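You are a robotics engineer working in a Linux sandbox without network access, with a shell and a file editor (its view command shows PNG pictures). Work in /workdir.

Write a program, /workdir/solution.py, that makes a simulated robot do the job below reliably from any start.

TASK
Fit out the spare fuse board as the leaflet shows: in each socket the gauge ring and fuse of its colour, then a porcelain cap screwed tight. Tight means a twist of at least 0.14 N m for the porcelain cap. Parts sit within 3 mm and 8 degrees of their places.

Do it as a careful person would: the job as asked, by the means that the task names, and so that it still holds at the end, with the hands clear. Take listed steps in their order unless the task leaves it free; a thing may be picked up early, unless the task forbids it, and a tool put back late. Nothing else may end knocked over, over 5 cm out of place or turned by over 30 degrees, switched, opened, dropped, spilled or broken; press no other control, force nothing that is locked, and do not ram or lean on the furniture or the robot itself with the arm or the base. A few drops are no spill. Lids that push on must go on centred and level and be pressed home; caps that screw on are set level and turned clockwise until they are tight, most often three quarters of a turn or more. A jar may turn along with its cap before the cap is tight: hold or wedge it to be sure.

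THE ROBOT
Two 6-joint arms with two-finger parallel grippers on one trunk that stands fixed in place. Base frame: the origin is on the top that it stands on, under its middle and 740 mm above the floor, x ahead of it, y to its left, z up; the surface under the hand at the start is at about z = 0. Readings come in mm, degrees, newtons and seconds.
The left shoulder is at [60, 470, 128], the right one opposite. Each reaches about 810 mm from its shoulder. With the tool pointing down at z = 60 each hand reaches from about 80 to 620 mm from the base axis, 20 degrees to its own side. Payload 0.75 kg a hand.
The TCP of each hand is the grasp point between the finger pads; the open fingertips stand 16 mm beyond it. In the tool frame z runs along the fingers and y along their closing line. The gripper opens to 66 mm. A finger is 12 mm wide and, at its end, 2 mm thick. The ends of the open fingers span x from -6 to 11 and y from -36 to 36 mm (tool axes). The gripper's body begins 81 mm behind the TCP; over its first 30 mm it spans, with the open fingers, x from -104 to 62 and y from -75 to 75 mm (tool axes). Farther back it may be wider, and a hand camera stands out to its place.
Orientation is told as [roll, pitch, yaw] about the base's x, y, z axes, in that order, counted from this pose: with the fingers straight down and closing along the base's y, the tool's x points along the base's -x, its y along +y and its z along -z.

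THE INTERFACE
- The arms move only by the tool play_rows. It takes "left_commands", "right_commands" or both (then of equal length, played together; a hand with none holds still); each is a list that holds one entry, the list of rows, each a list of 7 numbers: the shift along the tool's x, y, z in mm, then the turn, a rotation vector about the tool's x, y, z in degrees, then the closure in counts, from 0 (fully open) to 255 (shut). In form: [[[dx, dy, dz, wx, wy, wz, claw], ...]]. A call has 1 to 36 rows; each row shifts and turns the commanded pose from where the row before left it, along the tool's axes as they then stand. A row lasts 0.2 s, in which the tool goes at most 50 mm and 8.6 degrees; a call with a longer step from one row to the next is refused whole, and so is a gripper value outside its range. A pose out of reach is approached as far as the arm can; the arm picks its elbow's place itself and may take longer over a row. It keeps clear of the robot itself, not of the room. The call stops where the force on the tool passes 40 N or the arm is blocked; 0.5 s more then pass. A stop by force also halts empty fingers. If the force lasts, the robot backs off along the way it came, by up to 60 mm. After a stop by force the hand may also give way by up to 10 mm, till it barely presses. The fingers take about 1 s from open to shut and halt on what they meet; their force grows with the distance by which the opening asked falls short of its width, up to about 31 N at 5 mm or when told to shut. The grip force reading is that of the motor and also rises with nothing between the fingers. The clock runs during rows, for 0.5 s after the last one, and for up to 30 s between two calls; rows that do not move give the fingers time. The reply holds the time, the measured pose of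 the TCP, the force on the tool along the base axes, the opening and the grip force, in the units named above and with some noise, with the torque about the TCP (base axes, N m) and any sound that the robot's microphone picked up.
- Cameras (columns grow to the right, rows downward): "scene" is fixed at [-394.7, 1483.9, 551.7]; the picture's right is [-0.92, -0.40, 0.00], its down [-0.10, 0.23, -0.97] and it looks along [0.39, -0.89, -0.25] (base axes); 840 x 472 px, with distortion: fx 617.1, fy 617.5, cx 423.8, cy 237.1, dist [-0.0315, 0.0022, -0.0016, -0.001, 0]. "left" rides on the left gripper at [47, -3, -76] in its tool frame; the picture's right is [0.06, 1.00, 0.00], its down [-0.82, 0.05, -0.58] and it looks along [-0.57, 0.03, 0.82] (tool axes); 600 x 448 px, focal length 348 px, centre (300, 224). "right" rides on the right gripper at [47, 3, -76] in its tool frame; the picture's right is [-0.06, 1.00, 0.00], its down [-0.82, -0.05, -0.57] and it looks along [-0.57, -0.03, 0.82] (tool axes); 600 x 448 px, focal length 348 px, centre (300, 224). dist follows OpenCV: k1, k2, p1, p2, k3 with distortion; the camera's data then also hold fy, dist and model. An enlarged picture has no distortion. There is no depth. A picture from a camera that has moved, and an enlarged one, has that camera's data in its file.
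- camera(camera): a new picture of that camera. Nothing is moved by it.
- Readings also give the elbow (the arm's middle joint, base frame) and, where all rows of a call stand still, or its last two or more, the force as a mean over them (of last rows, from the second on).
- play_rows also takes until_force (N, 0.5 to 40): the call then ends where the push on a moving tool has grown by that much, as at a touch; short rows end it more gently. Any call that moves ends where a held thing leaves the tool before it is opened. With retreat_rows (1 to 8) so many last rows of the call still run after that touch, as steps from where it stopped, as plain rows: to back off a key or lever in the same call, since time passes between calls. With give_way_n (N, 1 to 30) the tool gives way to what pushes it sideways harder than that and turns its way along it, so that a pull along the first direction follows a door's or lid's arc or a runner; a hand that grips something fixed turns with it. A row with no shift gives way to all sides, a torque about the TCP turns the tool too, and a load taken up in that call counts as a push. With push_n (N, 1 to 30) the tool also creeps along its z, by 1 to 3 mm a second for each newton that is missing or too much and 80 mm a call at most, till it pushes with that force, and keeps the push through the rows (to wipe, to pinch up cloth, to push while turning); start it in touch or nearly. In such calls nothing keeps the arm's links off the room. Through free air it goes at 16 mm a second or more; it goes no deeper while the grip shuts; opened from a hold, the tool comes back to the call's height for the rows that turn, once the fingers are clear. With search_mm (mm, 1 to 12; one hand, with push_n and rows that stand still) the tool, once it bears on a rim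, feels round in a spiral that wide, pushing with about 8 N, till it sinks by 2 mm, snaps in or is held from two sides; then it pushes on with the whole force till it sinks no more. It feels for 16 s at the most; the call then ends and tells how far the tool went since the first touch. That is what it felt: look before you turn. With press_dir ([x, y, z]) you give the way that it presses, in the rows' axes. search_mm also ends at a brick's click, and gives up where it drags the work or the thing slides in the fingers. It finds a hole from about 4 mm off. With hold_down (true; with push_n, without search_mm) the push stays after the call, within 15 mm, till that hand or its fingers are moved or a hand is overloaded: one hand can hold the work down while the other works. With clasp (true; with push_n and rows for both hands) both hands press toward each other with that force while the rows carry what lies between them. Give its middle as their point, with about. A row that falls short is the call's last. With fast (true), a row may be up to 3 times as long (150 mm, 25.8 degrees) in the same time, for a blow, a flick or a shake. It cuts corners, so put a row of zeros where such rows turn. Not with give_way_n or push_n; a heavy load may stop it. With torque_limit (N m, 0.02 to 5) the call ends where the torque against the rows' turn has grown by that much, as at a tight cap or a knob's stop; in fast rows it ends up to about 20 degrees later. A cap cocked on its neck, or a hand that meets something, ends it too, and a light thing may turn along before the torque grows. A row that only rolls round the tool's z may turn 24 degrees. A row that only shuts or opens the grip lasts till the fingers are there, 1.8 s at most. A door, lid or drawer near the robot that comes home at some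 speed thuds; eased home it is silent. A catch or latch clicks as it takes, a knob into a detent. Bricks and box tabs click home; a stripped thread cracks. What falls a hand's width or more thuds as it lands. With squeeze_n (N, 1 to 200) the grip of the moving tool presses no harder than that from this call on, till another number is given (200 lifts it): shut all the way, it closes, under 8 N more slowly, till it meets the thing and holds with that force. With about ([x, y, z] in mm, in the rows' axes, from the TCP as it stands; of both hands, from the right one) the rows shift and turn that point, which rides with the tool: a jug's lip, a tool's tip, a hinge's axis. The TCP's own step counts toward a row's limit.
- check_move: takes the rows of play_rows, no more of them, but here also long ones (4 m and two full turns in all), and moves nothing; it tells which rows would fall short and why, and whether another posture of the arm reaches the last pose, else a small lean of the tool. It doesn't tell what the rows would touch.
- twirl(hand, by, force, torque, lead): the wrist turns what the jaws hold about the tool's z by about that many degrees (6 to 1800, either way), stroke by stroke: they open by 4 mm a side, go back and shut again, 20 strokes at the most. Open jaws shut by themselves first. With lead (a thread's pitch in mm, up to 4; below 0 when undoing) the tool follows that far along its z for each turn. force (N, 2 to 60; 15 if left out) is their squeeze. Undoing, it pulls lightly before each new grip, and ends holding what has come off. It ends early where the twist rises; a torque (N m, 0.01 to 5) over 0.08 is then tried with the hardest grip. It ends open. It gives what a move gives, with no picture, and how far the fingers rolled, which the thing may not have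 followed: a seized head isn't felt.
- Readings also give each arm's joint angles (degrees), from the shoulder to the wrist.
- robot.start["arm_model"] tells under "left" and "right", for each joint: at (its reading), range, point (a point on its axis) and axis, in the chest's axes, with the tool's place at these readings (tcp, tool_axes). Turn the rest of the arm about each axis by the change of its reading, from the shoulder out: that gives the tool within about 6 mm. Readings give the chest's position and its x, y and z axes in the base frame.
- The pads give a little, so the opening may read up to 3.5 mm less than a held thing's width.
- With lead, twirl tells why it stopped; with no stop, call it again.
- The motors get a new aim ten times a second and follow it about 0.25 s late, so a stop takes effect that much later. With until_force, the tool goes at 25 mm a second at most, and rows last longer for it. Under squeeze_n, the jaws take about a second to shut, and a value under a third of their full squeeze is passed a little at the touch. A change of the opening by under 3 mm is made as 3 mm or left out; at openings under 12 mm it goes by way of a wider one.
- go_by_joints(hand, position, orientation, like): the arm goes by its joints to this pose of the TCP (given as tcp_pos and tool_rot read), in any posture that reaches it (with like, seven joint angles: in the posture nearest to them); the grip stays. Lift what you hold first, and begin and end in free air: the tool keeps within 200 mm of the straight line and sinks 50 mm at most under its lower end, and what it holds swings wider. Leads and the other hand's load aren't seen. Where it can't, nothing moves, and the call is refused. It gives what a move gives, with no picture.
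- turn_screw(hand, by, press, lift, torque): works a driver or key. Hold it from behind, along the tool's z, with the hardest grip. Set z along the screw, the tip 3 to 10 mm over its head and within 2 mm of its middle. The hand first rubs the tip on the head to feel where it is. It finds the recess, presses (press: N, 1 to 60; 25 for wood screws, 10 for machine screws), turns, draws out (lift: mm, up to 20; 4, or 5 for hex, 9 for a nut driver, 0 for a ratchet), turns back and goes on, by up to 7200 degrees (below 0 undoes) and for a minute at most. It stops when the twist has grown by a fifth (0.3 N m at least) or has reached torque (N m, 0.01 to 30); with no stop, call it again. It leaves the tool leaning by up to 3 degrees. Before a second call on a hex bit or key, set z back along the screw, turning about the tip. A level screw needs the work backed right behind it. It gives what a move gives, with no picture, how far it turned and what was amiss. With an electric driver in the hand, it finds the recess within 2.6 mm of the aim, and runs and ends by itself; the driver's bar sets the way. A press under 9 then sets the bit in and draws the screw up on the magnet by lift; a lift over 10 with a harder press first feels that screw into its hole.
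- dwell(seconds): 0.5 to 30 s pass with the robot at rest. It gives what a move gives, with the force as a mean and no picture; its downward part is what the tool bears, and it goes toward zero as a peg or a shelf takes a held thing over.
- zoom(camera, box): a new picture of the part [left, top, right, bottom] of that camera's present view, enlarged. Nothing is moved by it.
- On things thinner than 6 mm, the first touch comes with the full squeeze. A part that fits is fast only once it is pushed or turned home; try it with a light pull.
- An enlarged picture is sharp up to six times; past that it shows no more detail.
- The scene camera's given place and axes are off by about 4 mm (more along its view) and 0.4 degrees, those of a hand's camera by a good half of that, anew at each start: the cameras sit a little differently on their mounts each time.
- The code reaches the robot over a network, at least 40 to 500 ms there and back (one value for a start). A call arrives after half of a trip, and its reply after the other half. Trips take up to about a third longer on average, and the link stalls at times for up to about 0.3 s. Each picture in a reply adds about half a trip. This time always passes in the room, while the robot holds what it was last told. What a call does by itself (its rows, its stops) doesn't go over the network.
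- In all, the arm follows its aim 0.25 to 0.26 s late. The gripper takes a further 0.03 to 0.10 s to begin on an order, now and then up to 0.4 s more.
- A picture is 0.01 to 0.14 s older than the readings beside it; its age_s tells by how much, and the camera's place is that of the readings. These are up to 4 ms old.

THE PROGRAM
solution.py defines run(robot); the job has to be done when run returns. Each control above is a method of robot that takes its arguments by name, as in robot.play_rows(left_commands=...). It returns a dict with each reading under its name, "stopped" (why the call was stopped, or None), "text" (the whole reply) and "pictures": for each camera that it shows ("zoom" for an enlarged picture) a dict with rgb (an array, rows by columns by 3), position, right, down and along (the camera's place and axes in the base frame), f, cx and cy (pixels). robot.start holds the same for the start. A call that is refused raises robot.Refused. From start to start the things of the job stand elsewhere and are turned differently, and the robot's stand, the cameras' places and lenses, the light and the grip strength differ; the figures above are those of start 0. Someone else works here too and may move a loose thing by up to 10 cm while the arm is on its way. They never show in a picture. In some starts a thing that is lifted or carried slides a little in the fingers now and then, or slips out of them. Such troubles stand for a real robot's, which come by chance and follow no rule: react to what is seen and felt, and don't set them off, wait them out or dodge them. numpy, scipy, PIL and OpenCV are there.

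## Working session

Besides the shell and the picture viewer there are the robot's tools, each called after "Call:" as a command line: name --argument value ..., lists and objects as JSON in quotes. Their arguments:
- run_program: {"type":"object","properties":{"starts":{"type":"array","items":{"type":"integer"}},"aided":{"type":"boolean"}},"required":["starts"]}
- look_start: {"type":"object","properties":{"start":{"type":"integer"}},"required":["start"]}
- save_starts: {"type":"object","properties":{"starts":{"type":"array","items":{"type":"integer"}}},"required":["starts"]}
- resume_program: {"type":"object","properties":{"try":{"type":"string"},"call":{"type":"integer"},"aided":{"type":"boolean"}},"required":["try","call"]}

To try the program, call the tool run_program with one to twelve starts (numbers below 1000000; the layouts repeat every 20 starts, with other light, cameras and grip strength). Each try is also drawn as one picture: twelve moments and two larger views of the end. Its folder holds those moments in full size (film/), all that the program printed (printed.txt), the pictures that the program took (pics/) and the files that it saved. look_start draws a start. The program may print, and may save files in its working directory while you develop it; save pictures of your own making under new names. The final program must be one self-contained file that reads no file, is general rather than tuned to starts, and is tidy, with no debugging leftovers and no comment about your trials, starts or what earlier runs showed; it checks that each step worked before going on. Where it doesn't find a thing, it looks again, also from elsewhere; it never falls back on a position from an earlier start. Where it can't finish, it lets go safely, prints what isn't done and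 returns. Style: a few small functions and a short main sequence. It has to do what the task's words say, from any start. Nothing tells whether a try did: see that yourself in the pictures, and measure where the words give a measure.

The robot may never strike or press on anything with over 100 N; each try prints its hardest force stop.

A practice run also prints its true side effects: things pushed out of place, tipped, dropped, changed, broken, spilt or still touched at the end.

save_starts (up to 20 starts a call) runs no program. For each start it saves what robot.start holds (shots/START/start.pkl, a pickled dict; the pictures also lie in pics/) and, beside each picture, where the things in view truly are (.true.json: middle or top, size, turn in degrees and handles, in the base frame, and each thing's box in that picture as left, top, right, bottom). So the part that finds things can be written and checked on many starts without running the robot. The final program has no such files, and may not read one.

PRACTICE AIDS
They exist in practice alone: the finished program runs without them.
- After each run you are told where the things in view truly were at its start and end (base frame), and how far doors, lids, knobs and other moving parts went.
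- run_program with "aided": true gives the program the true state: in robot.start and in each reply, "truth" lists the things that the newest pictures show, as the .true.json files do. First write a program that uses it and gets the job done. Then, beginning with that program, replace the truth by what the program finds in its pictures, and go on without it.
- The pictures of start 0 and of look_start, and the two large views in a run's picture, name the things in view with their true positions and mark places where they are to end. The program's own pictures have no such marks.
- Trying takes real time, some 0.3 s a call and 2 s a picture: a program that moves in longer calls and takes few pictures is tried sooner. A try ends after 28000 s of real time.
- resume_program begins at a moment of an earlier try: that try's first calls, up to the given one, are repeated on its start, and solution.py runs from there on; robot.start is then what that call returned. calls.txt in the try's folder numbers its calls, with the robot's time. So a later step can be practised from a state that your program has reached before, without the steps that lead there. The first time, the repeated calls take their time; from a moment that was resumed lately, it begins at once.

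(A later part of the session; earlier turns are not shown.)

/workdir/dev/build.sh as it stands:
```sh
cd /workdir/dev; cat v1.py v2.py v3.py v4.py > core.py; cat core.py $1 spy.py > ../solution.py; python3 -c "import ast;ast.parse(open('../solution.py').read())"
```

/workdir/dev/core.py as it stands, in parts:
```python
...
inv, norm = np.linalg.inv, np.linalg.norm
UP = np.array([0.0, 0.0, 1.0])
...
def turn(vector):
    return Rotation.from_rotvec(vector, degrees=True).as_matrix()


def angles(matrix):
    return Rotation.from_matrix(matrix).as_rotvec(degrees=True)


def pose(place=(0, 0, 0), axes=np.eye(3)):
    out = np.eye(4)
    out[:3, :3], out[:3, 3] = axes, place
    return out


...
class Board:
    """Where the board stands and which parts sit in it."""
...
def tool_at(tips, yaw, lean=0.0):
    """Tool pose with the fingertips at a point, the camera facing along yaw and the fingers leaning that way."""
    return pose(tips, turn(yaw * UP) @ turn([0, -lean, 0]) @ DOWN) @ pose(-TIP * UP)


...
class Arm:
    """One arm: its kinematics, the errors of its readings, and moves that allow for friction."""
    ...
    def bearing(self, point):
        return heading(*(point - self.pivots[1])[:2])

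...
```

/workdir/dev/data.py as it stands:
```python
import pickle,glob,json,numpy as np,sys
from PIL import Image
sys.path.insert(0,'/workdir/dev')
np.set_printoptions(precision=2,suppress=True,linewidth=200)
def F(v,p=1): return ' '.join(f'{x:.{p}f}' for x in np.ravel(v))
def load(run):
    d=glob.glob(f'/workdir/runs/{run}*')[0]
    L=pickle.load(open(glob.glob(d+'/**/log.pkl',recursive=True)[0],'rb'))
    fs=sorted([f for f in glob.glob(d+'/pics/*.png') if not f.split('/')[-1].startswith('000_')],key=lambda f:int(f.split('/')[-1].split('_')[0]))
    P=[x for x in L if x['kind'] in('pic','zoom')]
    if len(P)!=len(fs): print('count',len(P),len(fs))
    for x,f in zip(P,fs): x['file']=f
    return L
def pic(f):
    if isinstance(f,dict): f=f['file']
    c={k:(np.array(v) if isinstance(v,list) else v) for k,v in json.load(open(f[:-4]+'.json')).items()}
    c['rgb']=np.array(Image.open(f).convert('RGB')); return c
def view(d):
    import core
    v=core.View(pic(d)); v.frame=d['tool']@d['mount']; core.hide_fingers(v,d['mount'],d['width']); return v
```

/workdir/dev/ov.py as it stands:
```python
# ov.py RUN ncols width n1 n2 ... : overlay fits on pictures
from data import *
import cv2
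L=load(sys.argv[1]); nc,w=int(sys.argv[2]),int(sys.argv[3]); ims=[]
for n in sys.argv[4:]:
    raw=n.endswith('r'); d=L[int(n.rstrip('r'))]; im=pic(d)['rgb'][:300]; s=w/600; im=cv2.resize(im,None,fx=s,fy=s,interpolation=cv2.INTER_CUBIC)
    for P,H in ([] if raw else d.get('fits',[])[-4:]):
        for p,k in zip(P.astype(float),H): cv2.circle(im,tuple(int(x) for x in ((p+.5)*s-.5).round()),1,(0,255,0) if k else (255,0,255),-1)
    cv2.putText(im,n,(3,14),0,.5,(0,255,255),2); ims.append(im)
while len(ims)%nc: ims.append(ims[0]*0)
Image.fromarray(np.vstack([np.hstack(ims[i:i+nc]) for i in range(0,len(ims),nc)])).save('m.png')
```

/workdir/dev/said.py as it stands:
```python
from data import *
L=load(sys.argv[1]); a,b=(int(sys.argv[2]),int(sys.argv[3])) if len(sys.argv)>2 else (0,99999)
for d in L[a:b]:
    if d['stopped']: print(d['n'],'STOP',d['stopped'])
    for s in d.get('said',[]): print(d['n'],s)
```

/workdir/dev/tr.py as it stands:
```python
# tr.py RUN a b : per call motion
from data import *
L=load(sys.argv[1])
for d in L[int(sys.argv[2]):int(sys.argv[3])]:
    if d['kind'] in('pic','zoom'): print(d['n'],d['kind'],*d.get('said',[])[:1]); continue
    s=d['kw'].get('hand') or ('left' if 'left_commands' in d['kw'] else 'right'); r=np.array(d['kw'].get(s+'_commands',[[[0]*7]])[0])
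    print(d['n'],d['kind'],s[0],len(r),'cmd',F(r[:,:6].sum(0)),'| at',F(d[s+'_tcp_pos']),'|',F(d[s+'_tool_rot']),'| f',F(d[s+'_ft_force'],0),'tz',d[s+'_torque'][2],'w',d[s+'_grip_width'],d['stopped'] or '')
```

Call:
run_program --starts '[4,5,6,8,18]' --aided true

```text
start 4: the program ran to its end; ended at 1999 s after 1062 calls; force stops 0; side effects: none; picture: runs/017_start4/film.png
truly, at the start (base frame, mm): spare fuse board middle [408.0, -8.0, 27.0], turned -97.0 degrees; gauge ring middle [285.0, 248.0, 12.0], turned -90.0 degrees; fuse cartridge middle [440.0, 308.0, 32.0], turned -90.0 degrees; gauge ring middle [355.0, 373.0, 12.0], turned -90.0 degrees; fuse cartridge middle [440.0, 220.0, 32.0], turned -90.0 degrees; gauge ring middle [320.0, 308.0, 12.0], turned -90.0 degrees; fuse cartridge middle [440.0, 396.0, 32.0], turned -90.0 degrees; gauge ring middle [285.0, 368.0, 12.0], turned -90.0 degrees; fuse cartridge middle [440.0, 264.0, 32.0], turned -90.0 degrees; gauge ring middle [355.0, 243.0, 12.0], turned -90.0 degrees; fuse cartridge middle [440.0, 352.0, 32.0], turned -90.0 degrees; porcelain cap middle [264.0, -333.0, 24.0], turned -17.0 degrees; porcelain cap middle [258.0, -407.0, 24.0], turned -79.0 degrees; porcelain cap middle [360.0, -332.0, 24.0], turned -90.0 degrees; porcelain cap middle [425.0, -272.0, 24.0], turned -90.0 degrees; porcelain cap middle [425.0, -392.0, 24.0], turned -90.0 degrees
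truly, at the end (base frame, mm): spare fuse board middle [406.0, -9.0, 27.0], turned -97.0 degrees; porcelain cap middle [427.0, 52.0, 63.0], turned -89.0 degrees; porcelain cap middle [434.0, 115.0, 63.0], turned -52.0 degrees; porcelain cap tray middle [385.0, -332.0, 7.0], turned -90.0 degrees; fuse tray middle [381.0, 310.0, 11.0], turned -90.0 degrees; yellow t-shirt middle [442.0, 599.0, 32.0], its own corners (two of the hem, then the upper outer ends) [[521.0, 603.0, 1.0], [449.0, 595.0, 1.0], [393.0, 697.0, 1.0], [497.0, 522.0, 1.0]], the middle of its top edge [358.0, 621.0, 5.0], 20% lying open
cap for the red socket: stopped in row 8 (right hand): the held thing left the tool; the commanded pose is now the measured one
cap for the yellow socket: stopped in row 6 (right hand): the held thing left the tool; the commanded pose is now the measured one
cap for the grey socket: it is not in sight
cap for the grey socket: it is not in the grip
cap for the grey socket: it is not where it was
All rings, fuses and caps are fitted.

start 5: the program ran to its end; ended at 1266 s after 874 calls; force stops 0; side effects: none; picture: runs/017_start5/film.png
truly, at the start (base frame, mm): spare fuse board middle [403.0, -55.0, 27.0], turned -85.0 degrees; gauge ring middle [305.0, 254.0, 12.0], turned -94.0 degrees; fuse cartridge middle [464.0, 302.0, 32.0], turned -94.0 degrees; gauge ring middle [384.0, 373.0, 12.0], turned -94.0 degrees; fuse cartridge middle [457.0, 214.0, 32.0], turned -94.0 degrees; gauge ring middle [344.0, 311.0, 12.0], turned -94.0 degrees; fuse cartridge middle [471.0, 390.0, 32.0], turned -94.0 degrees; gauge ring middle [314.0, 374.0, 12.0], turned -94.0 degrees; fuse cartridge middle [461.0, 258.0, 32.0], turned -94.0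 degrees; gauge ring middle [374.0, 244.0, 12.0], turned -94.0 degrees; fuse cartridge middle [467.0, 346.0, 32.0], turned -94.0 degrees; porcelain cap middle [228.0, -387.0, 24.0], turned -96.0 degrees; porcelain cap middle [232.0, -487.0, 24.0], turned -87.0 degrees; porcelain cap middle [335.0, -395.0, 24.0], turned -91.0 degrees; porcelain cap middle [402.0, -336.0, 24.0], turned -91.0 degrees; porcelain cap middle [399.0, -456.0, 24.0], turned -91.0 degrees
truly, at the end (base frame, mm): spare fuse board middle [400.0, -53.0, 27.0], turned -84.0 degrees; fuse cartridge middle [400.0, 74.0, 53.0], turned -94.0 degrees; fuse cartridge middle [407.0, 12.0, 53.0], turned -152.0 degrees; gauge ring middle [413.0, -51.0, 35.0], turned 158.0 degrees; fuse cartridge middle [412.0, -52.0, 53.0], turned -150.0 degrees; gauge ring middle [421.0, -113.0, 35.0], turned 141.0 degrees; fuse cartridge middle [421.0, -113.0, 53.0], turned 122.0 degrees; fuse cartridge middle [428.0, -176.0, 53.0], turned 130.0 degrees; porcelain cap middle [407.0, 11.0, 63.0], turned -124.0 degrees; porcelain cap middle [187.0, -453.0, 20.0], turned 167.0 degrees; porcelain cap middle [138.0, 182.0, 17.0], turned -78.0 degrees; porcelain cap middle [400.0, 74.0, 63.0], turned -52.0 degrees; porcelain cap middle [177.0, -77.0, 17.0], turned -14.0 degrees; fuse tray middle [405.0, 308.0, 11.0], turned -94.0 degrees; yellow t-shirt middle [442.0, 549.0, 32.0], its own corners (two of the hem, then the upper outer ends) [[521.0, 553.0, 1.0], [449.0, 545.0, 1.0], [393.0, 647.0, 1.0], [496.0, 472.0, 1.0]], the middle of its top edge [358.0, 571.0, 5.0], 20% lying open; porcelain cap tray middle [358.0, -395.0, 7.0], turned -91.0 degrees
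ring for the blue socket: it is not seated
ring for the blue socket: it is not seated
ring for the grey socket: it is not seated
ring for the grey socket: it is not seated
cap for the green socket: stopped in row 17 (right hand): the held thing left the tool; the commanded pose is now the measured one
cap for the yellow socket: stopped in row 6 (right hand): the held thing left the tool; the commanded pose is now the measured one
cap for the yellow socket: stopped in row 7 (right hand): the held thing left the tool; the commanded pose is now the measured one
cap for the yellow socket: a joint would pass its limit
cap for the yellow socket: a joint would pass its limit
cap for the yellow socket: a joint would pass its limit
cap for the yellow socket: a joint would pass its limit
hands: a joint would pass its limit
hands: a joint would pass its limit
hands: a joint would pass its limit
hands: a joint would pass its limit
hands: a joint would pass its limit
hands: a joint would pass its limit
hands: a joint would pass its limit
hands: a joint would pass its limit
hands: a joint would pass its limit
hands: a joint would pass its limit
hands: a joint would pass its limit
hands: a joint would pass its limit
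Not done: cap for the yellow socket, cap for the blue socket, cap for the grey socket

start 6: the program ran to its end; ended at 1295 s after 760 calls; force stops 0; side effects: none; picture: runs/017_start6/film.png
truly, at the start (base frame, mm): spare fuse board middle [325.0, -12.0, 27.0], turned -90.0 degrees; gauge ring middle [235.0, 248.0, 12.0], turned -90.0 degrees; fuse cartridge middle [390.0, 308.0, 32.0], turned -90.0 degrees; gauge ring middle [305.0, 373.0, 12.0], turned -90.0 degrees; fuse cartridge middle [390.0, 220.0, 32.0], turned -90.0 degrees; gauge ring middle [270.0, 308.0, 12.0], turned -90.0 degrees; fuse cartridge middle [390.0, 396.0, 32.0], turned -90.0 degrees; gauge ring middle [235.0, 368.0, 12.0], turned -90.0 degrees; fuse cartridge middle [390.0, 264.0, 32.0], turned -90.0 degrees; gauge ring middle [305.0, 243.0, 12.0], turned -90.0 degrees; fuse cartridge middle [390.0, 352.0, 32.0], turned -90.0 degrees; porcelain cap middle [240.0, -322.0, 24.0], turned -21.0 degrees; porcelain cap middle [94.0, -335.0, 19.0], turned -6.0 degrees; porcelain cap middle [310.0, -332.0, 24.0], turned -90.0 degrees; porcelain cap middle [375.0, -272.0, 24.0], turned -90.0 degrees; porcelain cap middle [375.0, -392.0, 24.0], turned -90.0 degrees
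truly, at the end (base frame, mm): spare fuse board middle [327.0, -11.0, 27.0], turned -90.0 degrees; fuse cartridge middle [342.0, 114.0, 53.0], turned -125.0 degrees; fuse cartridge middle [341.0, 52.0, 53.0], turned -91.0 degrees; gauge ring middle [341.0, -11.0, 35.0], turned -109.0 degrees; fuse cartridge middle [341.0, -11.0, 53.0], turned -150.0 degrees; gauge ring middle [340.0, -76.0, 35.0], turned 149.0 degrees; fuse cartridge middle [340.0, -75.0, 53.0], turned -153.0 degrees; porcelain cap middle [340.0, -74.0, 63.0], turned -146.0 degrees; porcelain cap middle [341.0, -11.0, 63.0], turned -165.0 degrees; porcelain cap middle [342.0, 115.0, 63.0], turned -148.0 degrees; porcelain cap middle [340.0, -137.0, 63.0], turned 179.0 degrees; porcelain cap middle [341.0, 52.0, 63.0], turned -28.0 degrees; porcelain cap tray middle [335.0, -332.0, 7.0], turned -90.0 degrees; fuse tray middle [332.0, 309.0, 11.0], turned -90.0 degrees; yellow t-shirt middle [392.0, 599.0, 32.0], its own corners (two of the hem, then the upper outer ends) [[471.0, 603.0, 1.0], [399.0, 595.0, 1.0], [343.0, 697.0, 1.0], [446.0, 522.0, 1.0]], the middle of its top edge [308.0, 621.0, 5.0], 20% lying open
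ring for the green socket: it is not where it was
All rings, fuses and caps are fitted.

start 8: the program ran to its end; ended at 1235 s after 754 calls; force stops 0; side effects: none; picture: runs/017_start8/film.png
truly, at the start (base frame, mm): spare fuse board middle [375.0, 38.0, 27.0], turned -90.0 degrees; gauge ring middle [285.0, 298.0, 12.0], turned -90.0 degrees; fuse cartridge middle [440.0, 358.0, 32.0], turned -90.0 degrees; gauge ring middle [355.0, 423.0, 12.0], turned -90.0 degrees; fuse cartridge middle [440.0, 270.0, 32.0], turned -90.0 degrees; gauge ring middle [320.0, 358.0, 12.0], turned -90.0 degrees; fuse cartridge middle [440.0, 446.0, 32.0], turned -90.0 degrees; gauge ring middle [285.0, 418.0, 12.0], turned -90.0 degrees; fuse cartridge middle [440.0, 314.0, 32.0], turned -90.0 degrees; gauge ring middle [355.0, 293.0, 12.0], turned -90.0 degrees; fuse cartridge middle [440.0, 402.0, 32.0], turned -90.0 degrees; porcelain cap middle [136.0, -259.0, 19.0], turned -40.0 degrees; porcelain cap middle [178.0, -341.0, 19.0], turned -46.0 degrees; porcelain cap middle [360.0, -282.0, 24.0], turned -90.0 degrees; porcelain cap middle [425.0, -222.0, 24.0], turned -90.0 degrees; porcelain cap middle [425.0, -342.0, 24.0], turned -90.0 degrees
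truly, at the end (base frame, mm): spare fuse board middle [368.0, 36.0, 27.0], turned -91.0 degrees; fuse cartridge middle [384.0, 162.0, 53.0], turned -99.0 degrees; fuse cartridge middle [384.0, 99.0, 53.0], turned -119.0 degrees; gauge ring middle [383.0, 37.0, 35.0], turned -76.0 degrees; fuse cartridge middle [437.0, 447.0, 32.0], turned -90.0 degrees; gauge ring middle [381.0, -27.0, 35.0], turned -131.0 degrees; fuse cartridge middle [382.0, -27.0, 53.0], turned 172.0 degrees; porcelain cap middle [136.0, -259.0, 19.0], turned -40.0 degrees; porcelain cap middle [382.0, -27.0, 63.0], turned 146.0 degrees; porcelain cap middle [384.0, 162.0, 63.0], turned -71.0 degrees; porcelain cap middle [381.0, -90.0, 63.0], turned 178.0 degrees; porcelain cap middle [383.0, 99.0, 63.0], turned -42.0 degrees; porcelain cap tray middle [385.0, -282.0, 7.0], turned -90.0 degrees; fuse tray middle [382.0, 359.0, 11.0], turned -90.0 degrees; yellow t-shirt middle [442.0, 649.0, 32.0], its own corners (two of the hem, then the upper outer ends) [[521.0, 653.0, 1.0], [449.0, 645.0, 1.0], [393.0, 747.0, 1.0], [497.0, 572.0, 1.0]], the middle of its top edge [358.0, 671.0, 5.0], 20% lying open
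ring for the grey socket: it is not seated
ring for the grey socket: it is not seated
ring for the grey socket: it is not seated
ring for the grey socket: it is not seated
ring for the grey socket: it is not seated
ring for the grey socket: it is not seated
Not done: ring for the grey socket, fuse for the grey socket, cap for the grey socket

start 18: the program ran to its end; ended at 1307 s after 865 calls; force stops 0; side effects: none; picture: runs/017_start18/film.png
truly, at the start (base frame, mm): spare fuse board middle [411.0, 45.0, 27.0], turned -92.0 degrees; gauge ring middle [278.0, 349.0, 12.0], turned -95.0 degrees; fuse cartridge middle [438.0, 396.0, 32.0], turned -95.0 degrees; gauge ring middle [358.0, 468.0, 12.0], turned -95.0 degrees; fuse cartridge middle [430.0, 308.0, 32.0], turned -95.0 degrees; gauge ring middle [318.0, 406.0, 12.0], turned -95.0 degrees; fuse cartridge middle [445.0, 484.0, 32.0], turned -95.0 degrees; gauge ring middle [288.0, 468.0, 12.0], turned -95.0 degrees; fuse cartridge middle [434.0, 352.0, 32.0], turned -95.0 degrees; gauge ring middle [348.0, 338.0, 12.0], turned -95.0 degrees; fuse cartridge middle [441.0, 440.0, 32.0], turned -95.0 degrees; porcelain cap middle [266.0, -266.0, 24.0], turned 105.0 degrees; porcelain cap middle [175.0, -400.0, 19.0], turned 75.0 degrees; porcelain cap middle [360.0, -282.0, 24.0], turned -90.0 degrees; porcelain cap middle [425.0, -222.0, 24.0], turned -90.0 degrees; porcelain cap middle [425.0, -342.0, 24.0], turned -90.0 degrees
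truly, at the end (base frame, mm): spare fuse board middle [409.0, 46.0, 27.0], turned -92.0 degrees; fuse cartridge middle [427.0, 171.0, 53.0], turned 72.0 degrees; fuse cartridge middle [425.0, 108.0, 53.0], turned -99.0 degrees; gauge ring middle [423.0, 46.0, 35.0], turned -130.0 degrees; fuse cartridge middle [442.0, 484.0, 32.0], turned -95.0 degrees; gauge ring middle [421.0, -19.0, 35.0], turned 179.0 degrees; fuse cartridge middle [421.0, -19.0, 53.0], turned -148.0 degrees; porcelain cap middle [427.0, 171.0, 63.0], turned -84.0 degrees; porcelain cap middle [175.0, -400.0, 19.0], turned 75.0 degrees; porcelain cap middle [134.0, 30.0, 17.0], turned -135.0 degrees; porcelain cap middle [419.0, -81.0, 63.0], turned -178.0 degrees; porcelain cap middle [425.0, 108.0, 63.0], turned -39.0 degrees; fuse tray middle [379.0, 401.0, 11.0], turned -95.0 degrees; porcelain cap tray middle [385.0, -282.0, 7.0], turned -90.0 degrees; yellow t-shirt middle [442.0, 649.0, 32.0], its own corners (two of the hem, then the upper outer ends) [[521.0, 653.0, 1.0], [449.0, 645.0, 1.0], [393.0, 747.0, 1.0], [497.0, 572.0, 1.0]], the middle of its top edge [358.0, 671.0, 5.0], 20% lying open
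ring for the grey socket: it is not seated
ring for the grey socket: it is not seated
ring for the grey socket: it is not seated
ring for the grey socket: it is not seated
ring for the grey socket: it is not seated
ring for the grey socket: it is not seated
cap for the green socket: stopped in row 7 (left hand): the held thing left the tool; the commanded pose is now the measured one
cap for the blue socket: the fingers do not get round it
cap for the blue socket: the fingers do not get round it
cap for the blue socket: the fingers do not get round it
cap for the blue socket: the fingers do not get round it
cap for the blue socket: the fingers do not get round it
cap for the blue socket: the fingers do not get round it
Not done: ring for the grey socket, fuse for the grey socket, cap for the blue socket, cap for the grey socket
```

```bash
cd /workdir/dev; python3 said.py 017_start8 | grep -B6 "MISHAP" | head -12;  python3 said.py 017_start5 | grep -B3 "MISHAP ring" | head -5; python3 said.py 017_start18 | grep -B3 "MISHAP ring" | head -4; echo; python3 said.py 017_start5 | sed -n '/cap 4 0/,$p' | cut -c1-110 | head -42; echo;  python3 said.py 017_start18 | sed -n '/cap 3 0/,$p' | cut -c1-110 | head -14; echo; python3 said.py 017_start4 | sed -n '/cap 2 1/,$p' | cut -c1-110 | head -50
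```

```text
172 held 24.1 87 0.90 d 0.0 -0.0 -0.1 r -0.1 0.1 -0.0 [87, 87, 67, 87]
172 board 174 0.81 d 0.3 0.6 0.2 r 0.1 0.4 0.0
183 descend 11 -0.6 -0.3 -2.2 0.6
187 seat 1.01 45
187 board 150 0.76 d 0.2 -0.1 0.1 r 0.1 0.4 -0.0
187 height 15.9
187 MISHAP ring for the grey socket it is not seated
--
192 seat 1.05 49
192 board 158 0.77 d 0.1 -1.1 -2.3 r 0.0 0.5 -0.0
207 descend 14 -0.2 -0.8 0.2 1.0
212 seat 1.06 49
175 seat 1.02 45
175 board 130 0.78 d 0.1 0.1 0.3 r 0.1 0.3 -0.0
175 height 15.3
175 MISHAP ring for the blue socket it is not seated
--
212 seat 1.10 48
212 board 163 0.78 d 0.6 0.7 -0.3 r 0.1 0.5 -0.0
212 height 15.4
212 MISHAP ring for the grey socket it is not seated

739 ===== cap 4 0
741 spot 231.2 -486.0 27.5 tilt 0 32 1.02 True
743 spot 229.9 -484.6 29.5 tilt 0 116 1.44 True
745 spot 231.2 -487.7 29.4 tilt 0 118 1.65 True
747 last 231.3 -487.7 28.5 120 1.63
753 descend 6 -1.3 0.8 -0.4 0.0
754 gripped 32.6 -1.3 0.0 30.7
756 STOP stopped in row 6 (right hand): the held thing left the tool; the commanded pose is now the measured o
756 MISHAP cap for the yellow socket stopped in row 6 (right hand): the held thing left the tool; the commande
756 ===== cap 4 1
761 board 242 0.86 d -0.7 0.2 0.8 r -0.1 0.4 0.0
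763 spot 396.2 -457.4 29.5 tilt 0 119 1.44 True
765 spot 398.1 -454.1 27.7 tilt 0 120 1.63 True
767 last 398.5 -454.0 26.6 105 1.52
773 descend 6 -1.5 0.4 0.2 0.0
774 gripped 33.1 -1.5 0.0 31.3
775 STOP stopped in row 7 (right hand): the held thing left the tool; the commanded pose is now the measured o
775 MISHAP cap for the yellow socket stopped in row 7 (right hand): the held thing left the tool; the commande
775 ===== cap 4 2
780 board 244 0.87 d -0.2 0.2 0.2 r -0.1 0.3 0.0
782 spot 365.7 -395.4 20.4 tilt 177 152 1.35 True
784 spot 365.0 -394.1 18.7 tilt 178 141 1.43 True
784 stand_up -1.0 False
786 last 365.2 -394.0 17.5 129 1.35
793 descend 7 -0.5 1.2 0.5 0.0
794 gripped 32.8 -0.6 0.0 -11.4
796 moving 1.2
797 held 32.6 109 0.69 d -0.7 -0.2 1.1 r -0.1 0.8 -0.0 [109, 109, 100, 111]
802 descend 5 0.9 0.6 -0.3 0.0
806 moving 1.2
807 spot 199.2 -84.6 12.0 tilt 179 148 1.48 True
807 stand_up -1.0 True
809 moving 1.5
810 last 198.5 -84.3 12.0 127 1.38
816 descend 6 0.4 -0.6 -0.8 0.0
817 gripped 32.6 19.1 0.0 -5.4
819 moving 1.5
820 held 32.6 119 0.76 d -1.3 0.2 -1.0 r -0.0 4.9 0.0 [106, 119, 105, 69]
831 descend 11 1.3 3.8 1.1 5.9
836 moving 1.5
837 spot 194.8 -82.4 16.7 tilt 91 102 1.24 True
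837 stand_up -0.0 True

775 ===== cap 3 0
783 spot 172.1 -396.4 29.9 tilt 0 114 1.58 True
785 spot 173.7 -399.2 28.8 tilt 0 107 1.58 True
787 last 174.3 -399.3 27.3 118 1.59
789 descend 2 0.2 1.3 29.0 10.6
790 MISHAP cap for the blue socket the fingers do not get round it
790 ===== cap 3 1
794 board 271 0.83 d -1.9 0.4 1.2 r -0.2 0.4 0.1
796 spot 172.1 -396.1 30.2 tilt 0 105 1.50 True
798 spot 174.2 -398.1 28.6 tilt 0 107 1.58 True
800 moving 0.7
801 last 174.4 -398.2 28.1 116 1.65
802 descend 1 -4.1 0.9 67.9 12.0
803 MISHAP cap for the blue socket the fingers do not get round it

893 ===== cap 2 1
895 board 215 0.81 d -0.4 -0.9 1.7 r -0.1 0.0 0.0
899 spot 213.2 -250.8 19.9 tilt 94 47 1.06 True
901 spot 243.6 -344.2 28.5 tilt 77 74 1.01 True
901 stand_up 0.2 False
903 last 242.7 -338.8 29.0 68 0.96
909 descend 6 0.1 0.8 0.3 0.0
910 gripped 0.0 22.1 0.0 18.1
910 MISHAP cap for the grey socket it is not in the grip
910 ===== cap 2 2
914 board 219 0.81 d 0.0 0.2 0.2 r -0.0 -0.1 0.0
916 spot 167.5 -266.9 20.9 tilt 90 74 1.11 True
918 spot 241.9 -419.3 32.5 tilt 76 48 0.98 True
918 stand_up 0.2 False
920 moving 0.8
921 last 241.8 -421.0 31.1 44 0.77
921 MISHAP cap for the grey socket it is not where it was
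921 ===== cap 2 3
925 board 216 0.81 d 0.1 0.1 -0.1 r -0.1 -0.1 0.0
929 spot 166.2 -268.6 22.5 tilt 93 126 1.46 True
932 moving 1.4
933 spot 165.0 -269.1 17.3 tilt 88 174 1.50 True
933 stand_up 0.0 False
935 moving 1.6
936 last 165.0 -269.3 16.3 171 1.54
942 descend 6 -0.3 -0.5 -1.3 0.0
943 gripped 33.3 23.4 0.0 10.3
946 moving 1.0
947 held 33.3 115 0.66 d -0.4 -0.1 -0.4 r 0.1 0.2 -0.0 [115, 115, 93, 80]
954 descend 7 0.5 0.2 0.0 0.0
958 moving 1.1
959 spot 200.9 -84.9 15.9 tilt 89 168 1.49 True
959 stand_up 0.0 True
961 moving 0.7
962 last 201.3 -85.3 15.2 98 1.32
968 descend 6 0.0 -0.2 -0.1 0.0
969 gripped 32.7 20.9 0.0 26.7
971 moving 1.7
972 held 32.7 85 0.67 d -1.0 -0.4 0.3 r -0.2 -0.4 0.0 [85, 85, 41, 76]
986 descend 14 1.2 4.1 0.6 2.2
991 moving 1.0
992 spot 199.0 -79.0 22.9 tilt 0 116 1.60 True
994 moving 1.2
995 last 199.2 -78.9 22.1 126 1.63
1001 descend 6 -0.4 -0.6 0.1 0.0
1002 gripped 32.5 2.0 0.0 31.1
1004 moving 0.8
1005 held 32.5 111 0.96 d -1.1 -0.1 0.1 r -0.3 -0.1 -0.0 [111, 111, 53, 109]
1005 board 99 0.90 d -1.0 2.4 -1.6 r 0.1 0.3 0.0
1027 descend 22 0.6 -0.7 0.8 13.0
```

```bash
cd /workdir/dev && python3 said.py 017_start5 838 865 | cut -c1-110 | head -8; python3 tr.py 017_start5 818 835 | cut -c1-120; python3 tr.py 017_start18 784 791 | cut -c1-130; python3 tr.py 017_start18 797 804 | cut -c1-130; python3 - <<'E'
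from data import *
L=load('017_start18')
for n in (786,789,799): print(n,L[n]['right_joint angles'],[l[:260] for l in L[n]['text'].split('\n') if not l.startswith(('left_','right_','time','chest'))])
L=load('017_start5'); print([(t['centre'],t['tilt']) for t in L[763]['truth'] if t['name']=='porcelain cap'])
L=load('017_start4'); print([(t['centre'],t['tilt']) for t in L[899]['truth'] if t['name']=='porcelain cap'], F(L[899]['tool'][:3,3]))
E
python3 ov.py 017_start4 2 600 899r 901r 916r 918r
```

```text
839 moving 1.7
840 last 194.1 -82.6 16.9 97 1.20
852 descend 12 -0.1 -0.8 -1.1 0.0
853 gripped 33.1 12.1 0.0 -3.5
855 moving 1.8
856 held 33.1 105 0.63 d 1.3 0.1 1.3 r -0.0 0.7 -0.0 [105, 99, 91, 99]
818 play r 22 cmd 83.8 -10.4 -25.1 -0.6 -88.8 1.0 | at 209.0 -92.1 56.9 | 3.9 -48.1 63.3 | f 1 0 4 tz 0.06 w 32.6 
819 pic moving 1.5
820 pic held 32.6 119 0.76 d -1.3 0.2 -1.0 r -0.0 4.9 0.0 [106, 119, 105, 69]
821 play r 1 cmd 10.4 -1.1 7.0 0.0 0.2 0.0 | at 208.4 -94.1 44.2 | 3.8 -48.2 63.2 | f 1 2 4 tz -0.02 w 32.6 
822 play r 1 cmd 4.4 -0.1 3.9 -0.1 0.0 0.1 | at 207.4 -93.8 38.4 | 4.5 -48.1 62.7 | f 0 2 4 tz -0.09 w 32.6 
823 play r 1 cmd 2.1 -0.4 2.0 0.1 -0.0 -0.1 | at 207.3 -93.7 33.5 | 4.5 -48.0 62.8 | f -0 1 4 tz -0.05 w 32.6 
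824 play r 1 cmd -0.2 -0.4 0.0 0.1 -0.0 -0.1 | at 208.3 -94.6 33.0 | 3.8 -47.9 63.3 | f 1 -1 0 tz 0.07 w 32.6 
825 play r 1 cmd -0.4 0.1 -0.0 -0.0 -0.1 0.0 | at 208.3 -95.0 32.5 | 3.7 -47.7 63.2 | f 1 -1 -1 tz 0.06 w 32.6 
826 play r 1 cmd -0.6 0.3 0.1 -0.1 -0.1 0.1 | at 208.2 -95.3 32.1 | 3.7 -47.6 63.2 | f 1 -0 -2 tz 0.07 w 32.6 
827 play r 1 cmd 2.6 -0.2 2.3 0.0 0.0 0.0 | at 207.8 -94.0 32.0 | 4.2 -47.9 62.9 | f -1 0 4 tz -0.02 w 32.6 
828 play r 1 cmd 2.6 -0.2 2.3 0.0 0.0 0.0 | at 208.0 -93.4 28.8 | 4.5 -48.1 62.8 | f -1 2 5 tz -0.09 w 32.6 
829 play r 1 cmd 2.5 -0.2 2.2 0.0 0.0 0.0 | at 209.1 -92.2 28.2 | 4.5 -48.7 62.9 | f -2 0 7 tz -0.09 w 32.6 
830 play r 1 cmd 1.9 -0.1 1.7 0.0 0.0 0.0 | at 209.5 -91.5 28.2 | 4.5 -49.1 63.1 | f -3 -3 11 tz -0.09 w 32.6 
831 play r 1 cmd 1.8 -0.1 1.6 0.0 0.0 0.0 | at 210.1 -90.4 28.0 | 4.5 -49.5 63.1 | f -2 -2 12 tz -0.09 w 32.6 
832 play r 1 cmd -4.5 0.3 -3.9 0.0 0.0 0.0 | at 209.9 -91.6 27.9 | 4.5 -49.1 63.0 | f 2 3 1 tz 0.12 w 32.6 
833 play r 2 cmd 0.0 -0.0 -0.0 0.0 0.0 0.0 | at 209.3 -93.6 25.8 | 4.3 -48.4 63.2 | f -0 4 2 tz -0.11 w 49.6 
834 play r 8 cmd -32.0 2.5 -24.0 -0.6 -0.8 0.1 | at 207.4 -96.6 55.5 | 4.6 -47.9 63.0 | f -1 1 -8 tz -0.03 w 49.6 
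784 play r 10 cmd -0.1 -85.5 116.7 -0.3 -0.2 -33.2 | at 169.6 -394.8 108.0 | 1.3 -0.8 30.3 | f -1 1 5 tz 0.0 w 65.7 
785 pic spot 173.7 -399.2 28.8 tilt 0 107 1.58 True
786 play r 5 cmd 3.2 -5.3 32.9 0.1 -7.4 2.0 | at 170.6 -399.6 74.0 | 1.6 -7.6 27.8 | f 4 2 3 tz 0.02 w 49.5 
787 pic last 174.3 -399.3 27.3 118 1.59
788 play r 1 cmd 1.4 0.1 11.9 -0.1 -0.1 0.0 | at 171.1 -398.2 63.2 | 1.6 -8.0 27.8 | f 0 -3 5 tz -0.03 w 49.5 
789 play r 1 cmd 2.2 -1.0 11.9 0.1 0.1 -0.0 | at 171.0 -398.2 62.5 | 1.6 -8.0 27.8 | f -2 -1 5 tz -0.04 w 49.5 
790 play r 1 cmd -1.4 0.3 -10.5 -0.0 -0.0 -0.0 | at 168.3 -400.9 68.5 | 1.6 -7.5 28.0 | f 1 1 -6 tz 0.04 w 49.5 
797 play r 10 cmd -35.5 -82.9 116.0 0.9 -0.3 21.9 | at 168.6 -395.4 109.5 | 1.2 0.6 -24.6 | f -0 2 4 tz -0.04 w 65.7 
798 pic spot 174.2 -398.1 28.6 tilt 0 107 1.58 True
799 play r 5 cmd 0.1 -1.8 35.7 -0.1 -6.9 1.7 | at 168.1 -396.0 102.4 | 1.1 -0.1 -25.2 | f 2 1 2 tz 0.01 w 49.8 
800 pic moving 0.7
801 pic last 174.4 -398.2 28.1 116 1.65
802 play r 1 cmd -2.4 0.3 12.1 0.1 -0.2 -0.0 | at 168.0 -396.0 102.2 | 1.1 -0.1 -25.2 | f 2 1 3 tz -0.02 w 49.8 
803 play r 1 cmd -0.4 0.1 -12.0 0.0 -0.0 -0.0 | at 166.4 -397.1 110.1 | 0.7 0.1 -25.1 | f 0 1 -5 tz -0.06 w 49.8 
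786 [30.5, -46.4, 0.0, 157.1, 1.4, 61.6, 2.0] ["right joints allow a turn about the tool's z of: [0.0, -10.0]"]
789 [31.2, -45.0, 0.0, 159.0, 1.3, 57.9, 2.6] ["right hand out of reach, approached as far as the arm can: row 1 (row 1: the arm would meet the robot's body; short by 12.0 mm and 0.0 degrees)", "right joints allow a turn about the tool's z of: [0.0, 0.0]"]
799 [33.7, -42.7, 0.0, 149.5, 0.6, 72.1, 58.6] ["right hand out of reach, approached as far as the arm can: row 2 (row 2: the arm would meet the robot's body; short by 7.0 mm and 1.0 degrees)", "right joints allow a turn about the tool's z of: [110.0, -230.0]"]
[([407.0, 11.0, 63.0], 0), ([187.0, -453.0, 20.0], 104), ([138.0, 182.0, 17.0], 90), ([400.0, 74.0, 63.0], 0), ([397.0, -456.0, 24.0], 0)]
[([166.0, -264.0, 17.0], 90), ([428.0, 55.0, 63.0], 0), ([435.0, 117.0, 63.0], 0), ([415.0, -71.0, 63.0], 0), ([408.0, -133.0, 63.0], 0)] 250.2 -311.8 225.5
```

View /workdir/dev/m.png

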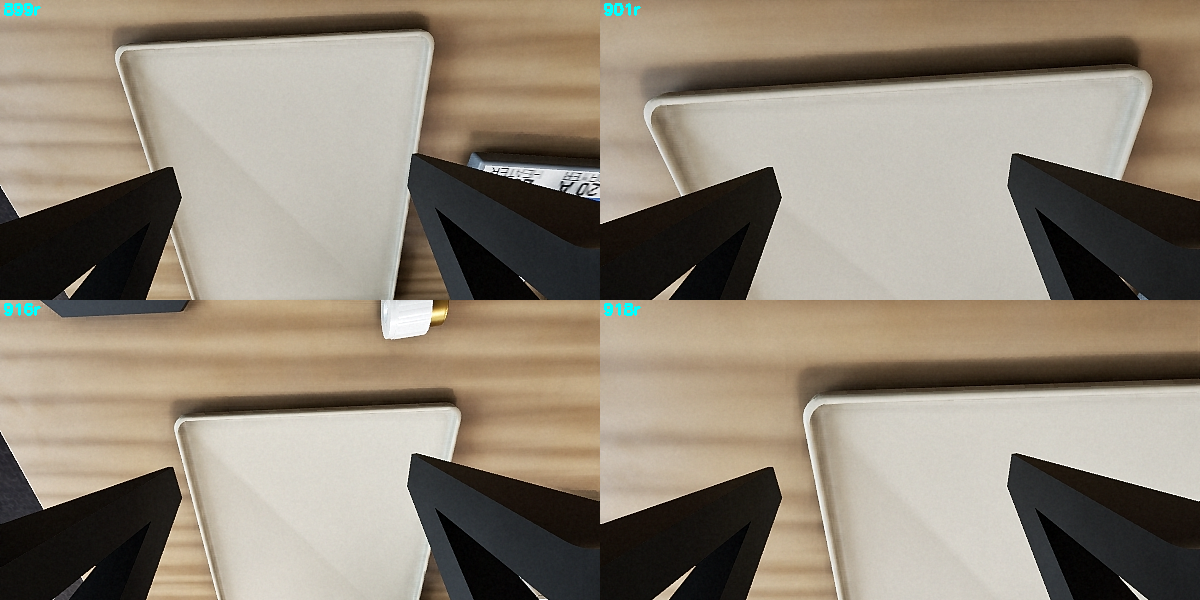

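```bash
cd /workdir/dev && python3 - <<'E'
from data import *
for r in sorted(glob.glob('../runs/01[2567]_*')):
    try: L=pickle.load(open(r+'/log.pkl','rb'))
    except Exception: continue
    out=[]
    for d in L:
        for t in d.get('said',[]):
            w=t.split()
            if w[0]=='gripped' and float(w[1])>30: out.append(f"{w[2]}"); t0=d['time']; c='left' if 'left_commands' in d['kw'] else 'right'; f=d[c+'_gripper_force']
        if d['stopped'] and 'left the' in d['stopped']: out[-1]+=f"[SLIP {d['time']-t0:.1f}s z{d[c+'_tcp_pos'][2]:.0f}]"
    print(r[8:],f,*out)
E
python3 tr.py 017_start5 754 757; python3 tr.py 017_start5 854 859 | cut -c1-120
cat > t9.py <<'E'


def run(robot):
    import re
    arm = Arm(robot, "right", Board())
    def first_short(poses):
        steps = [inv(a) @ b for a, b in zip([arm.command, *poses], poses)]
        t = robot.check_move(right_commands=[[[*s[:3, 3].tolist(), *angles(s[:3, :3]).tolist(), 60.0] for s in steps]])["text"]
        m = re.search(r"rows? (\d+)", t); return (int(m.group(1)) if m else None), t
    for lean in (0, -12, -24):
        for b in (-50, 0, 35, 80, 120):
            out = []
            for roll in (0, 55, 90, 165):
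                d = turn(b * UP)[:, 0]; sw = turn(turn(b * UP) @ [0, -lean, 0])
                def P(r, z, roll):
                    t = arm.pivots[1] * [1, 1, 0] + r * d + z * UP; return pose(t - sw @ t, sw) @ tool_at(t, b + roll)
                rs = list(range(225, 60, -5)); n, t = first_short([tool_at(np.array([300, -400, 150]), 0), P(250, 150, 0), P(250, 100, roll)] + [P(r, 10, roll) for r in rs])
                out.append(rs[n - 4] if n and n > 3 else n)
            print(lean, b, out)
    print(t[:300])
    for y in (-150, -80, 0, 60):
        out = []
        for roll in (-90, 0, 55, 110):
            xs = list(range(230, -60, -10)); n, t = first_short([tool_at(np.array([230, y, 100]), 60)] + [tool_at(np.array([x, y, 10]), arm.bearing(np.array([x, y, 10])) + roll) for x in xs]); out.append(xs[n - 2] if n else n)
        print("pole", y, out)
E
sh build.sh t9.py
```

```text
012_start0 30.8 -0.6 -0.2 3.7 -0.3
012_start2 32.3 -0.6 -0.3 0.5
015_start0 30.9 -0.2 0.3 0.7 3.2 -0.5 -0.4 0.5
015_start1 24.1 -0.0 -0.6 -0.0 1.2 0.5 0.1 0.0
015_start4 25.0 -0.5[SLIP 5.2s z131] -0.8 1.2 0.3 -0.1 2.9
015_start5 27.0 0.1[SLIP 2.7s z68] 0.4 2.1 -0.8 0.1 -1.8
015_start6 24.9 -0.2 -1.4 0.5 0.5 -0.7 0.0
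015_start7 32.8 0.5 -0.9 -0.7 0.6 -0.0 2.6 0.5 -0.4
015_start8 32.7 0.1 -0.5[SLIP 4.6s z132] 0.2 -0.3 0.0 -0.2 0.2 -1.4
015_start9 29.9 0.7 -1.2 0.5 3.0 0.7 -0.6 0.3
016_start1 23.3 -0.8 0.7 0.1[SLIP 4.6s z130]
016_start3 24.7 0.2 0.3 -0.2
016_start4 25.0 -0.7 0.3 0.7[SLIP 4.4s z128]
016_start8 32.8 -0.3 0.6 0.1
017_start18 27.8 0.7 0.4[SLIP 2.3s z127] 0.7 0.2 -0.0 -1.0 0.6
017_start4 24.3 0.0 0.3 -0.0[SLIP 7.5s z129] 0.6 0.6 0.3[SLIP 7.4s z111] 23.1 21.3 -0.5 0.6 23.4 20.9 2.0
017_start5 26.2 0.4[SLIP 10.3s z135] 0.2 -0.4 0.1 2.2 -1.3[SLIP 6.9s z126] -1.5[SLIP 2.4s z126] -0.6 19.1 12.1
017_start6 24.9 -0.3 0.1 -0.2 0.3 0.4 -0.0 0.4
017_start8 33.0 -0.3 -0.2 -0.6 -0.2 -0.9 -0.2
754 play r 2 cmd 0.0 0.0 0.0 0.0 -0.0 0.0 | at 229.3 -484.9 38.6 | 2.1 0.7 -10.4 | f 6 -1 7 tz -0.01 w 32.6 
755 play l 20 cmd 176.7 314.3 -104.7 -3.7 3.3 0.0 | at 244.0 337.0 207.4 | -3.1 1.7 -0.8 | f 5 -4 2 tz 0.06 w 66.0 
756 play r 28 cmd -155.6 330.1 -74.0 0.5 0.7 -6.7 | at 225.3 -480.8 126.2 | 2.3 0.8 -9.7 | f -1 -0 2 tz 0.0 w 0.0 stopped in row 6 (right hand): the held thing left the tool; the commanded pose is now the measured one
854 play r 8 cmd -16.5 21.8 -53.8 -10.6 -25.7 0.0 | at 170.7 -118.8 70.8 | 22.2 -67.1 54.4 | f 0 6 -4 tz -0.1 w 33.1 
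855 pic moving 1.8
856 pic held 33.1 105 0.63 d 1.3 0.1 1.3 r -0.0 0.7 -0.0 [105, 99, 91, 99]
857 play r 1 cmd -13.8 -27.4 20.0 0.0 -0.2 -0.1 | at 203.8 -109.1 74.4 | 22.9 -67.6 53.6 | f -3 -7 1 tz -0.04 w 33.1 
858 play r 1 cmd 7.7 -3.7 9.3 0.0 -0.2 -0.1 | at 207.2 -103.2 61.8 | 22.7 -67.4 53.8 | f -3 -6 5 tz 0.07 w 33.1 
```

Call:
run_program --starts '[18]' --aided true

```text
start 18: the program ran to its end; ended at 5 s after 76 calls; force stops 0; side effects: none; picture: runs/018_start18/film.png
truly, at the start (base frame, mm): spare fuse board middle [411.0, 45.0, 27.0], turned -92.0 degrees; gauge ring middle [278.0, 349.0, 12.0], turned -95.0 degrees; fuse cartridge middle [438.0, 396.0, 32.0], turned -95.0 degrees; gauge ring middle [358.0, 468.0, 12.0], turned -95.0 degrees; fuse cartridge middle [430.0, 308.0, 32.0], turned -95.0 degrees; gauge ring middle [318.0, 406.0, 12.0], turned -95.0 degrees; fuse cartridge middle [445.0, 484.0, 32.0], turned -95.0 degrees; gauge ring middle [288.0, 468.0, 12.0], turned -95.0 degrees; fuse cartridge middle [434.0, 352.0, 32.0], turned -95.0 degrees; gauge ring middle [348.0, 338.0, 12.0], turned -95.0 degrees; fuse cartridge middle [441.0, 440.0, 32.0], turned -95.0 degrees; porcelain cap middle [266.0, -266.0, 24.0], turned 105.0 degrees; porcelain cap middle [175.0, -400.0, 19.0], turned 75.0 degrees; porcelain cap middle [360.0, -282.0, 24.0], turned -90.0 degrees; porcelain cap middle [425.0, -222.0, 24.0], turned -90.0 degrees; porcelain cap middle [425.0, -342.0, 24.0], turned -90.0 degrees
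truly, at the end (base frame, mm): spare fuse board middle [411.0, 45.0, 27.0], turned -92.0 degrees; gauge ring middle [278.0, 349.0, 12.0], turned -95.0 degrees; fuse cartridge middle [438.0, 396.0, 32.0], turned -95.0 degrees; gauge ring middle [358.0, 468.0, 12.0], turned -95.0 degrees; fuse cartridge middle [430.0, 308.0, 32.0], turned -95.0 degrees; gauge ring middle [318.0, 406.0, 12.0], turned -95.0 degrees; fuse cartridge middle [445.0, 484.0, 32.0], turned -95.0 degrees; gauge ring middle [288.0, 468.0, 12.0], turned -95.0 degrees; fuse cartridge middle [434.0, 352.0, 32.0], turned -95.0 degrees; gauge ring middle [348.0, 338.0, 12.0], turned -95.0 degrees; fuse cartridge middle [441.0, 440.0, 32.0], turned -95.0 degrees; porcelain cap middle [266.0, -266.0, 24.0], turned 105.0 degrees; porcelain cap middle [175.0, -400.0, 19.0], turned 75.0 degrees; porcelain cap middle [360.0, -282.0, 24.0], turned -90.0 degrees; porcelain cap middle [425.0, -222.0, 24.0], turned -90.0 degrees; porcelain cap middle [425.0, -342.0, 24.0], turned -90.0 degrees
0 -50 [130, 175, 170, 140]
0 0 [130, 165, 165, 140]
0 35 [125, 175, 170, 140]
0 80 [130, 165, 160, 145]
0 120 [130, 175, 170, 150]
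-12 -50 [115, 160, 155, 110]
-12 0 [115, 150, 150, 125]
-12 35 [110, 155, 155, 120]
-12 80 [115, 150, 145, 120]
-12 120 [115, 160, 155, 125]
-24 -50 [110, 140, 140, 100]
-24 0 [105, 130, 135, 110]
-24 35 [105, 140, 140, 110]
-24 80 [105, 130, 135, 105]
-24 120 [105, 140, 145, 110]
right hand would fall short: row 27, 28, 29, 30, 31, 32, 33, 34, 35, 36 (row 27: the arm would meet the robot's body; short by 7.0 mm and 0.0 degrees; no clear posture reaches the last pose from here)
pole -150 [None, None, None, None]
pole -80 [50, 30, 80, 60]
pole 0 [70, 90, 80, 110]
pole 60 [60, 70, 80, 90]
```

```bash
cd /workdir/dev; python3 tr.py 017_start5 835 844 | cut -c1-120;  python3 tr.py 017_start5 851 854 | cut -c1-120; python3 tr.py 017_start5 859 872 | cut -c1-120; python3 - <<'E'
from data import *
for s in (4,5,6,8,18):
    L=load(f'017_start{s}'); print(s,[(d['n'],l[60:150]) for d in L if d.get('text') for l in d['text'].split('\n') if 'reach' in l or 'leant' in l][:5])
E
```

```text
835 play r 17 cmd -29.1 13.5 -20.2 0.8 50.1 -0.6 | at 206.6 -95.2 60.4 | 4.0 -43.4 63.3 | f 2 -1 -6 tz -0.01 w 65.6 
836 pic moving 1.5
837 pic spot 194.8 -82.4 16.7 tilt 91 102 1.24 True
838 play r 19 cmd -45.5 29.4 -14.6 -4.6 71.6 -4.2 | at 206.7 -95.8 60.3 | 3.9 -43.0 63.2 | f 3 -0 -6 tz 0.05 w 49.6 
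839 pic moving 1.7
840 pic last 194.1 -82.6 16.9 97 1.20
841 play r 1 cmd 6.8 4.0 10.2 -0.1 0.2 -0.0 | at 204.9 -90.4 56.8 | 3.4 -43.7 64.7 | f -2 -6 3 tz 0.01 w 49.6 
842 play r 1 cmd 6.2 0.1 -2.0 -0.1 0.2 -0.0 | at 204.3 -90.8 56.1 | 4.2 -44.1 63.5 | f 1 5 3 tz 0.04 w 49.6 
843 play r 1 cmd 5.8 0.1 -1.8 -0.1 0.2 -0.0 | at 202.5 -96.1 51.2 | 4.2 -43.5 63.3 | f 3 6 -1 tz 0.06 w 49.6 
851 play r 1 cmd 0.6 -0.1 -0.0 0.0 0.2 -0.0 | at 200.0 -96.6 26.9 | 3.4 -42.7 64.0 | f -0 -3 2 tz 0.08 w 49.6 
852 play r 1 cmd 0.4 0.1 1.9 0.0 -0.0 -0.0 | at 200.2 -97.2 24.9 | 3.4 -42.4 63.8 | f -1 -2 4 tz 0.02 w 49.6 
853 play r 2 cmd 0.0 0.0 0.0 0.0 0.0 -0.0 | at 200.2 -95.8 25.6 | 3.5 -42.9 64.1 | f -0 -2 3 tz 0.05 w 33.1 
859 play r 1 cmd 10.8 -2.5 5.6 0.1 0.1 -0.2 | at 206.6 -102.7 50.3 | 22.9 -67.4 53.7 | f -3 -5 4 tz 0.13 w 33.1 
860 play r 1 cmd 7.7 -3.0 3.8 0.1 0.1 -0.2 | at 209.6 -101.6 39.8 | 22.1 -67.3 54.5 | f -4 -4 5 tz -0.1 w 33.1 
861 play r 1 cmd 1.2 -0.8 -1.4 0.1 0.1 -0.1 | at 209.6 -100.9 40.4 | 22.2 -67.7 54.6 | f -2 -1 5 tz 0.01 w 33.1 
862 play r 1 cmd 1.4 -1.0 -2.0 0.1 0.1 -0.1 | at 211.8 -101.7 40.9 | 21.7 -67.9 55.0 | f 1 0 0 tz 0.05 w 33.1 
863 play r 1 cmd 1.6 0.3 -1.7 -0.0 0.2 0.1 | at 211.7 -101.8 40.6 | 21.1 -68.0 55.6 | f 1 3 5 tz -0.03 w 33.1 
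864 play r 1 cmd 1.6 0.3 -1.6 -0.0 0.2 0.1 | at 210.7 -103.7 38.8 | 20.8 -67.8 55.8 | f 0 2 1 tz -0.06 w 33.1 
865 play r 1 cmd 3.1 -0.1 1.3 -0.0 0.2 0.1 | at 210.3 -104.3 35.9 | 20.9 -67.5 55.8 | f 1 2 6 tz 0.01 w 33.1 
866 play r 1 cmd 1.9 -0.1 0.9 -0.0 0.1 0.1 | at 210.5 -104.7 34.8 | 20.8 -67.5 55.8 | f 2 1 5 tz 0.07 w 33.1 
867 play r 1 cmd 1.8 0.0 0.9 -0.1 0.0 0.1 | at 209.6 -104.5 32.0 | 21.9 -67.5 55.0 | f -0 2 4 tz -0.11 w 33.1 
868 play r 1 cmd 3.1 -0.3 1.7 0.0 0.0 0.0 | at 208.5 -105.1 27.6 | 22.3 -67.1 54.7 | f -1 -0 5 tz 0.05 w 33.1 
869 play r 1 cmd 1.5 -0.1 0.8 0.0 0.0 0.0 | at 209.1 -104.8 28.4 | 23.0 -67.5 53.9 | f -2 -5 15 tz 0.05 w 33.1 
870 play r 1 cmd 2.2 -0.2 1.2 0.0 0.0 0.0 | at 209.3 -104.7 29.0 | 24.1 -67.7 52.7 | f -4 -11 24 tz 0.01 w 33.1 
871 play r 1 cmd 2.7 -0.2 1.5 0.0 0.0 0.0 | at 210.8 -104.6 29.6 | 25.4 -67.9 51.0 | f -7 -18 32 tz -0.01 w 33.1 
4 []
5 [(835, "ow 3 (row 3: the arm can't take that pose from this posture; short by 6.0 mm and 5.0 degre"), (838, "ow 1 (row 1: the arm can't take that pose from this posture; short by 3.0 mm and 1.0 degre")]
6 []
8 []
18 [(789, "ow 1 (row 1: the arm would meet the robot's body; short by 12.0 mm and 0.0 degrees)"), (799, "ow 2 (row 2: the arm would meet the robot's body; short by 7.0 mm and 1.0 degrees)"), (802, "ow 1 (row 1: the arm would meet the robot's body; short by 13.0 mm and 0.0 degrees)"), (814, "ow 2 (row 2: the arm would meet the robot's body; short by 7.0 mm and 1.0 degrees)"), (817, "ow 1 (row 1: the arm would meet the robot's body; short by 12.0 mm and 0.0 degrees)")]
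```

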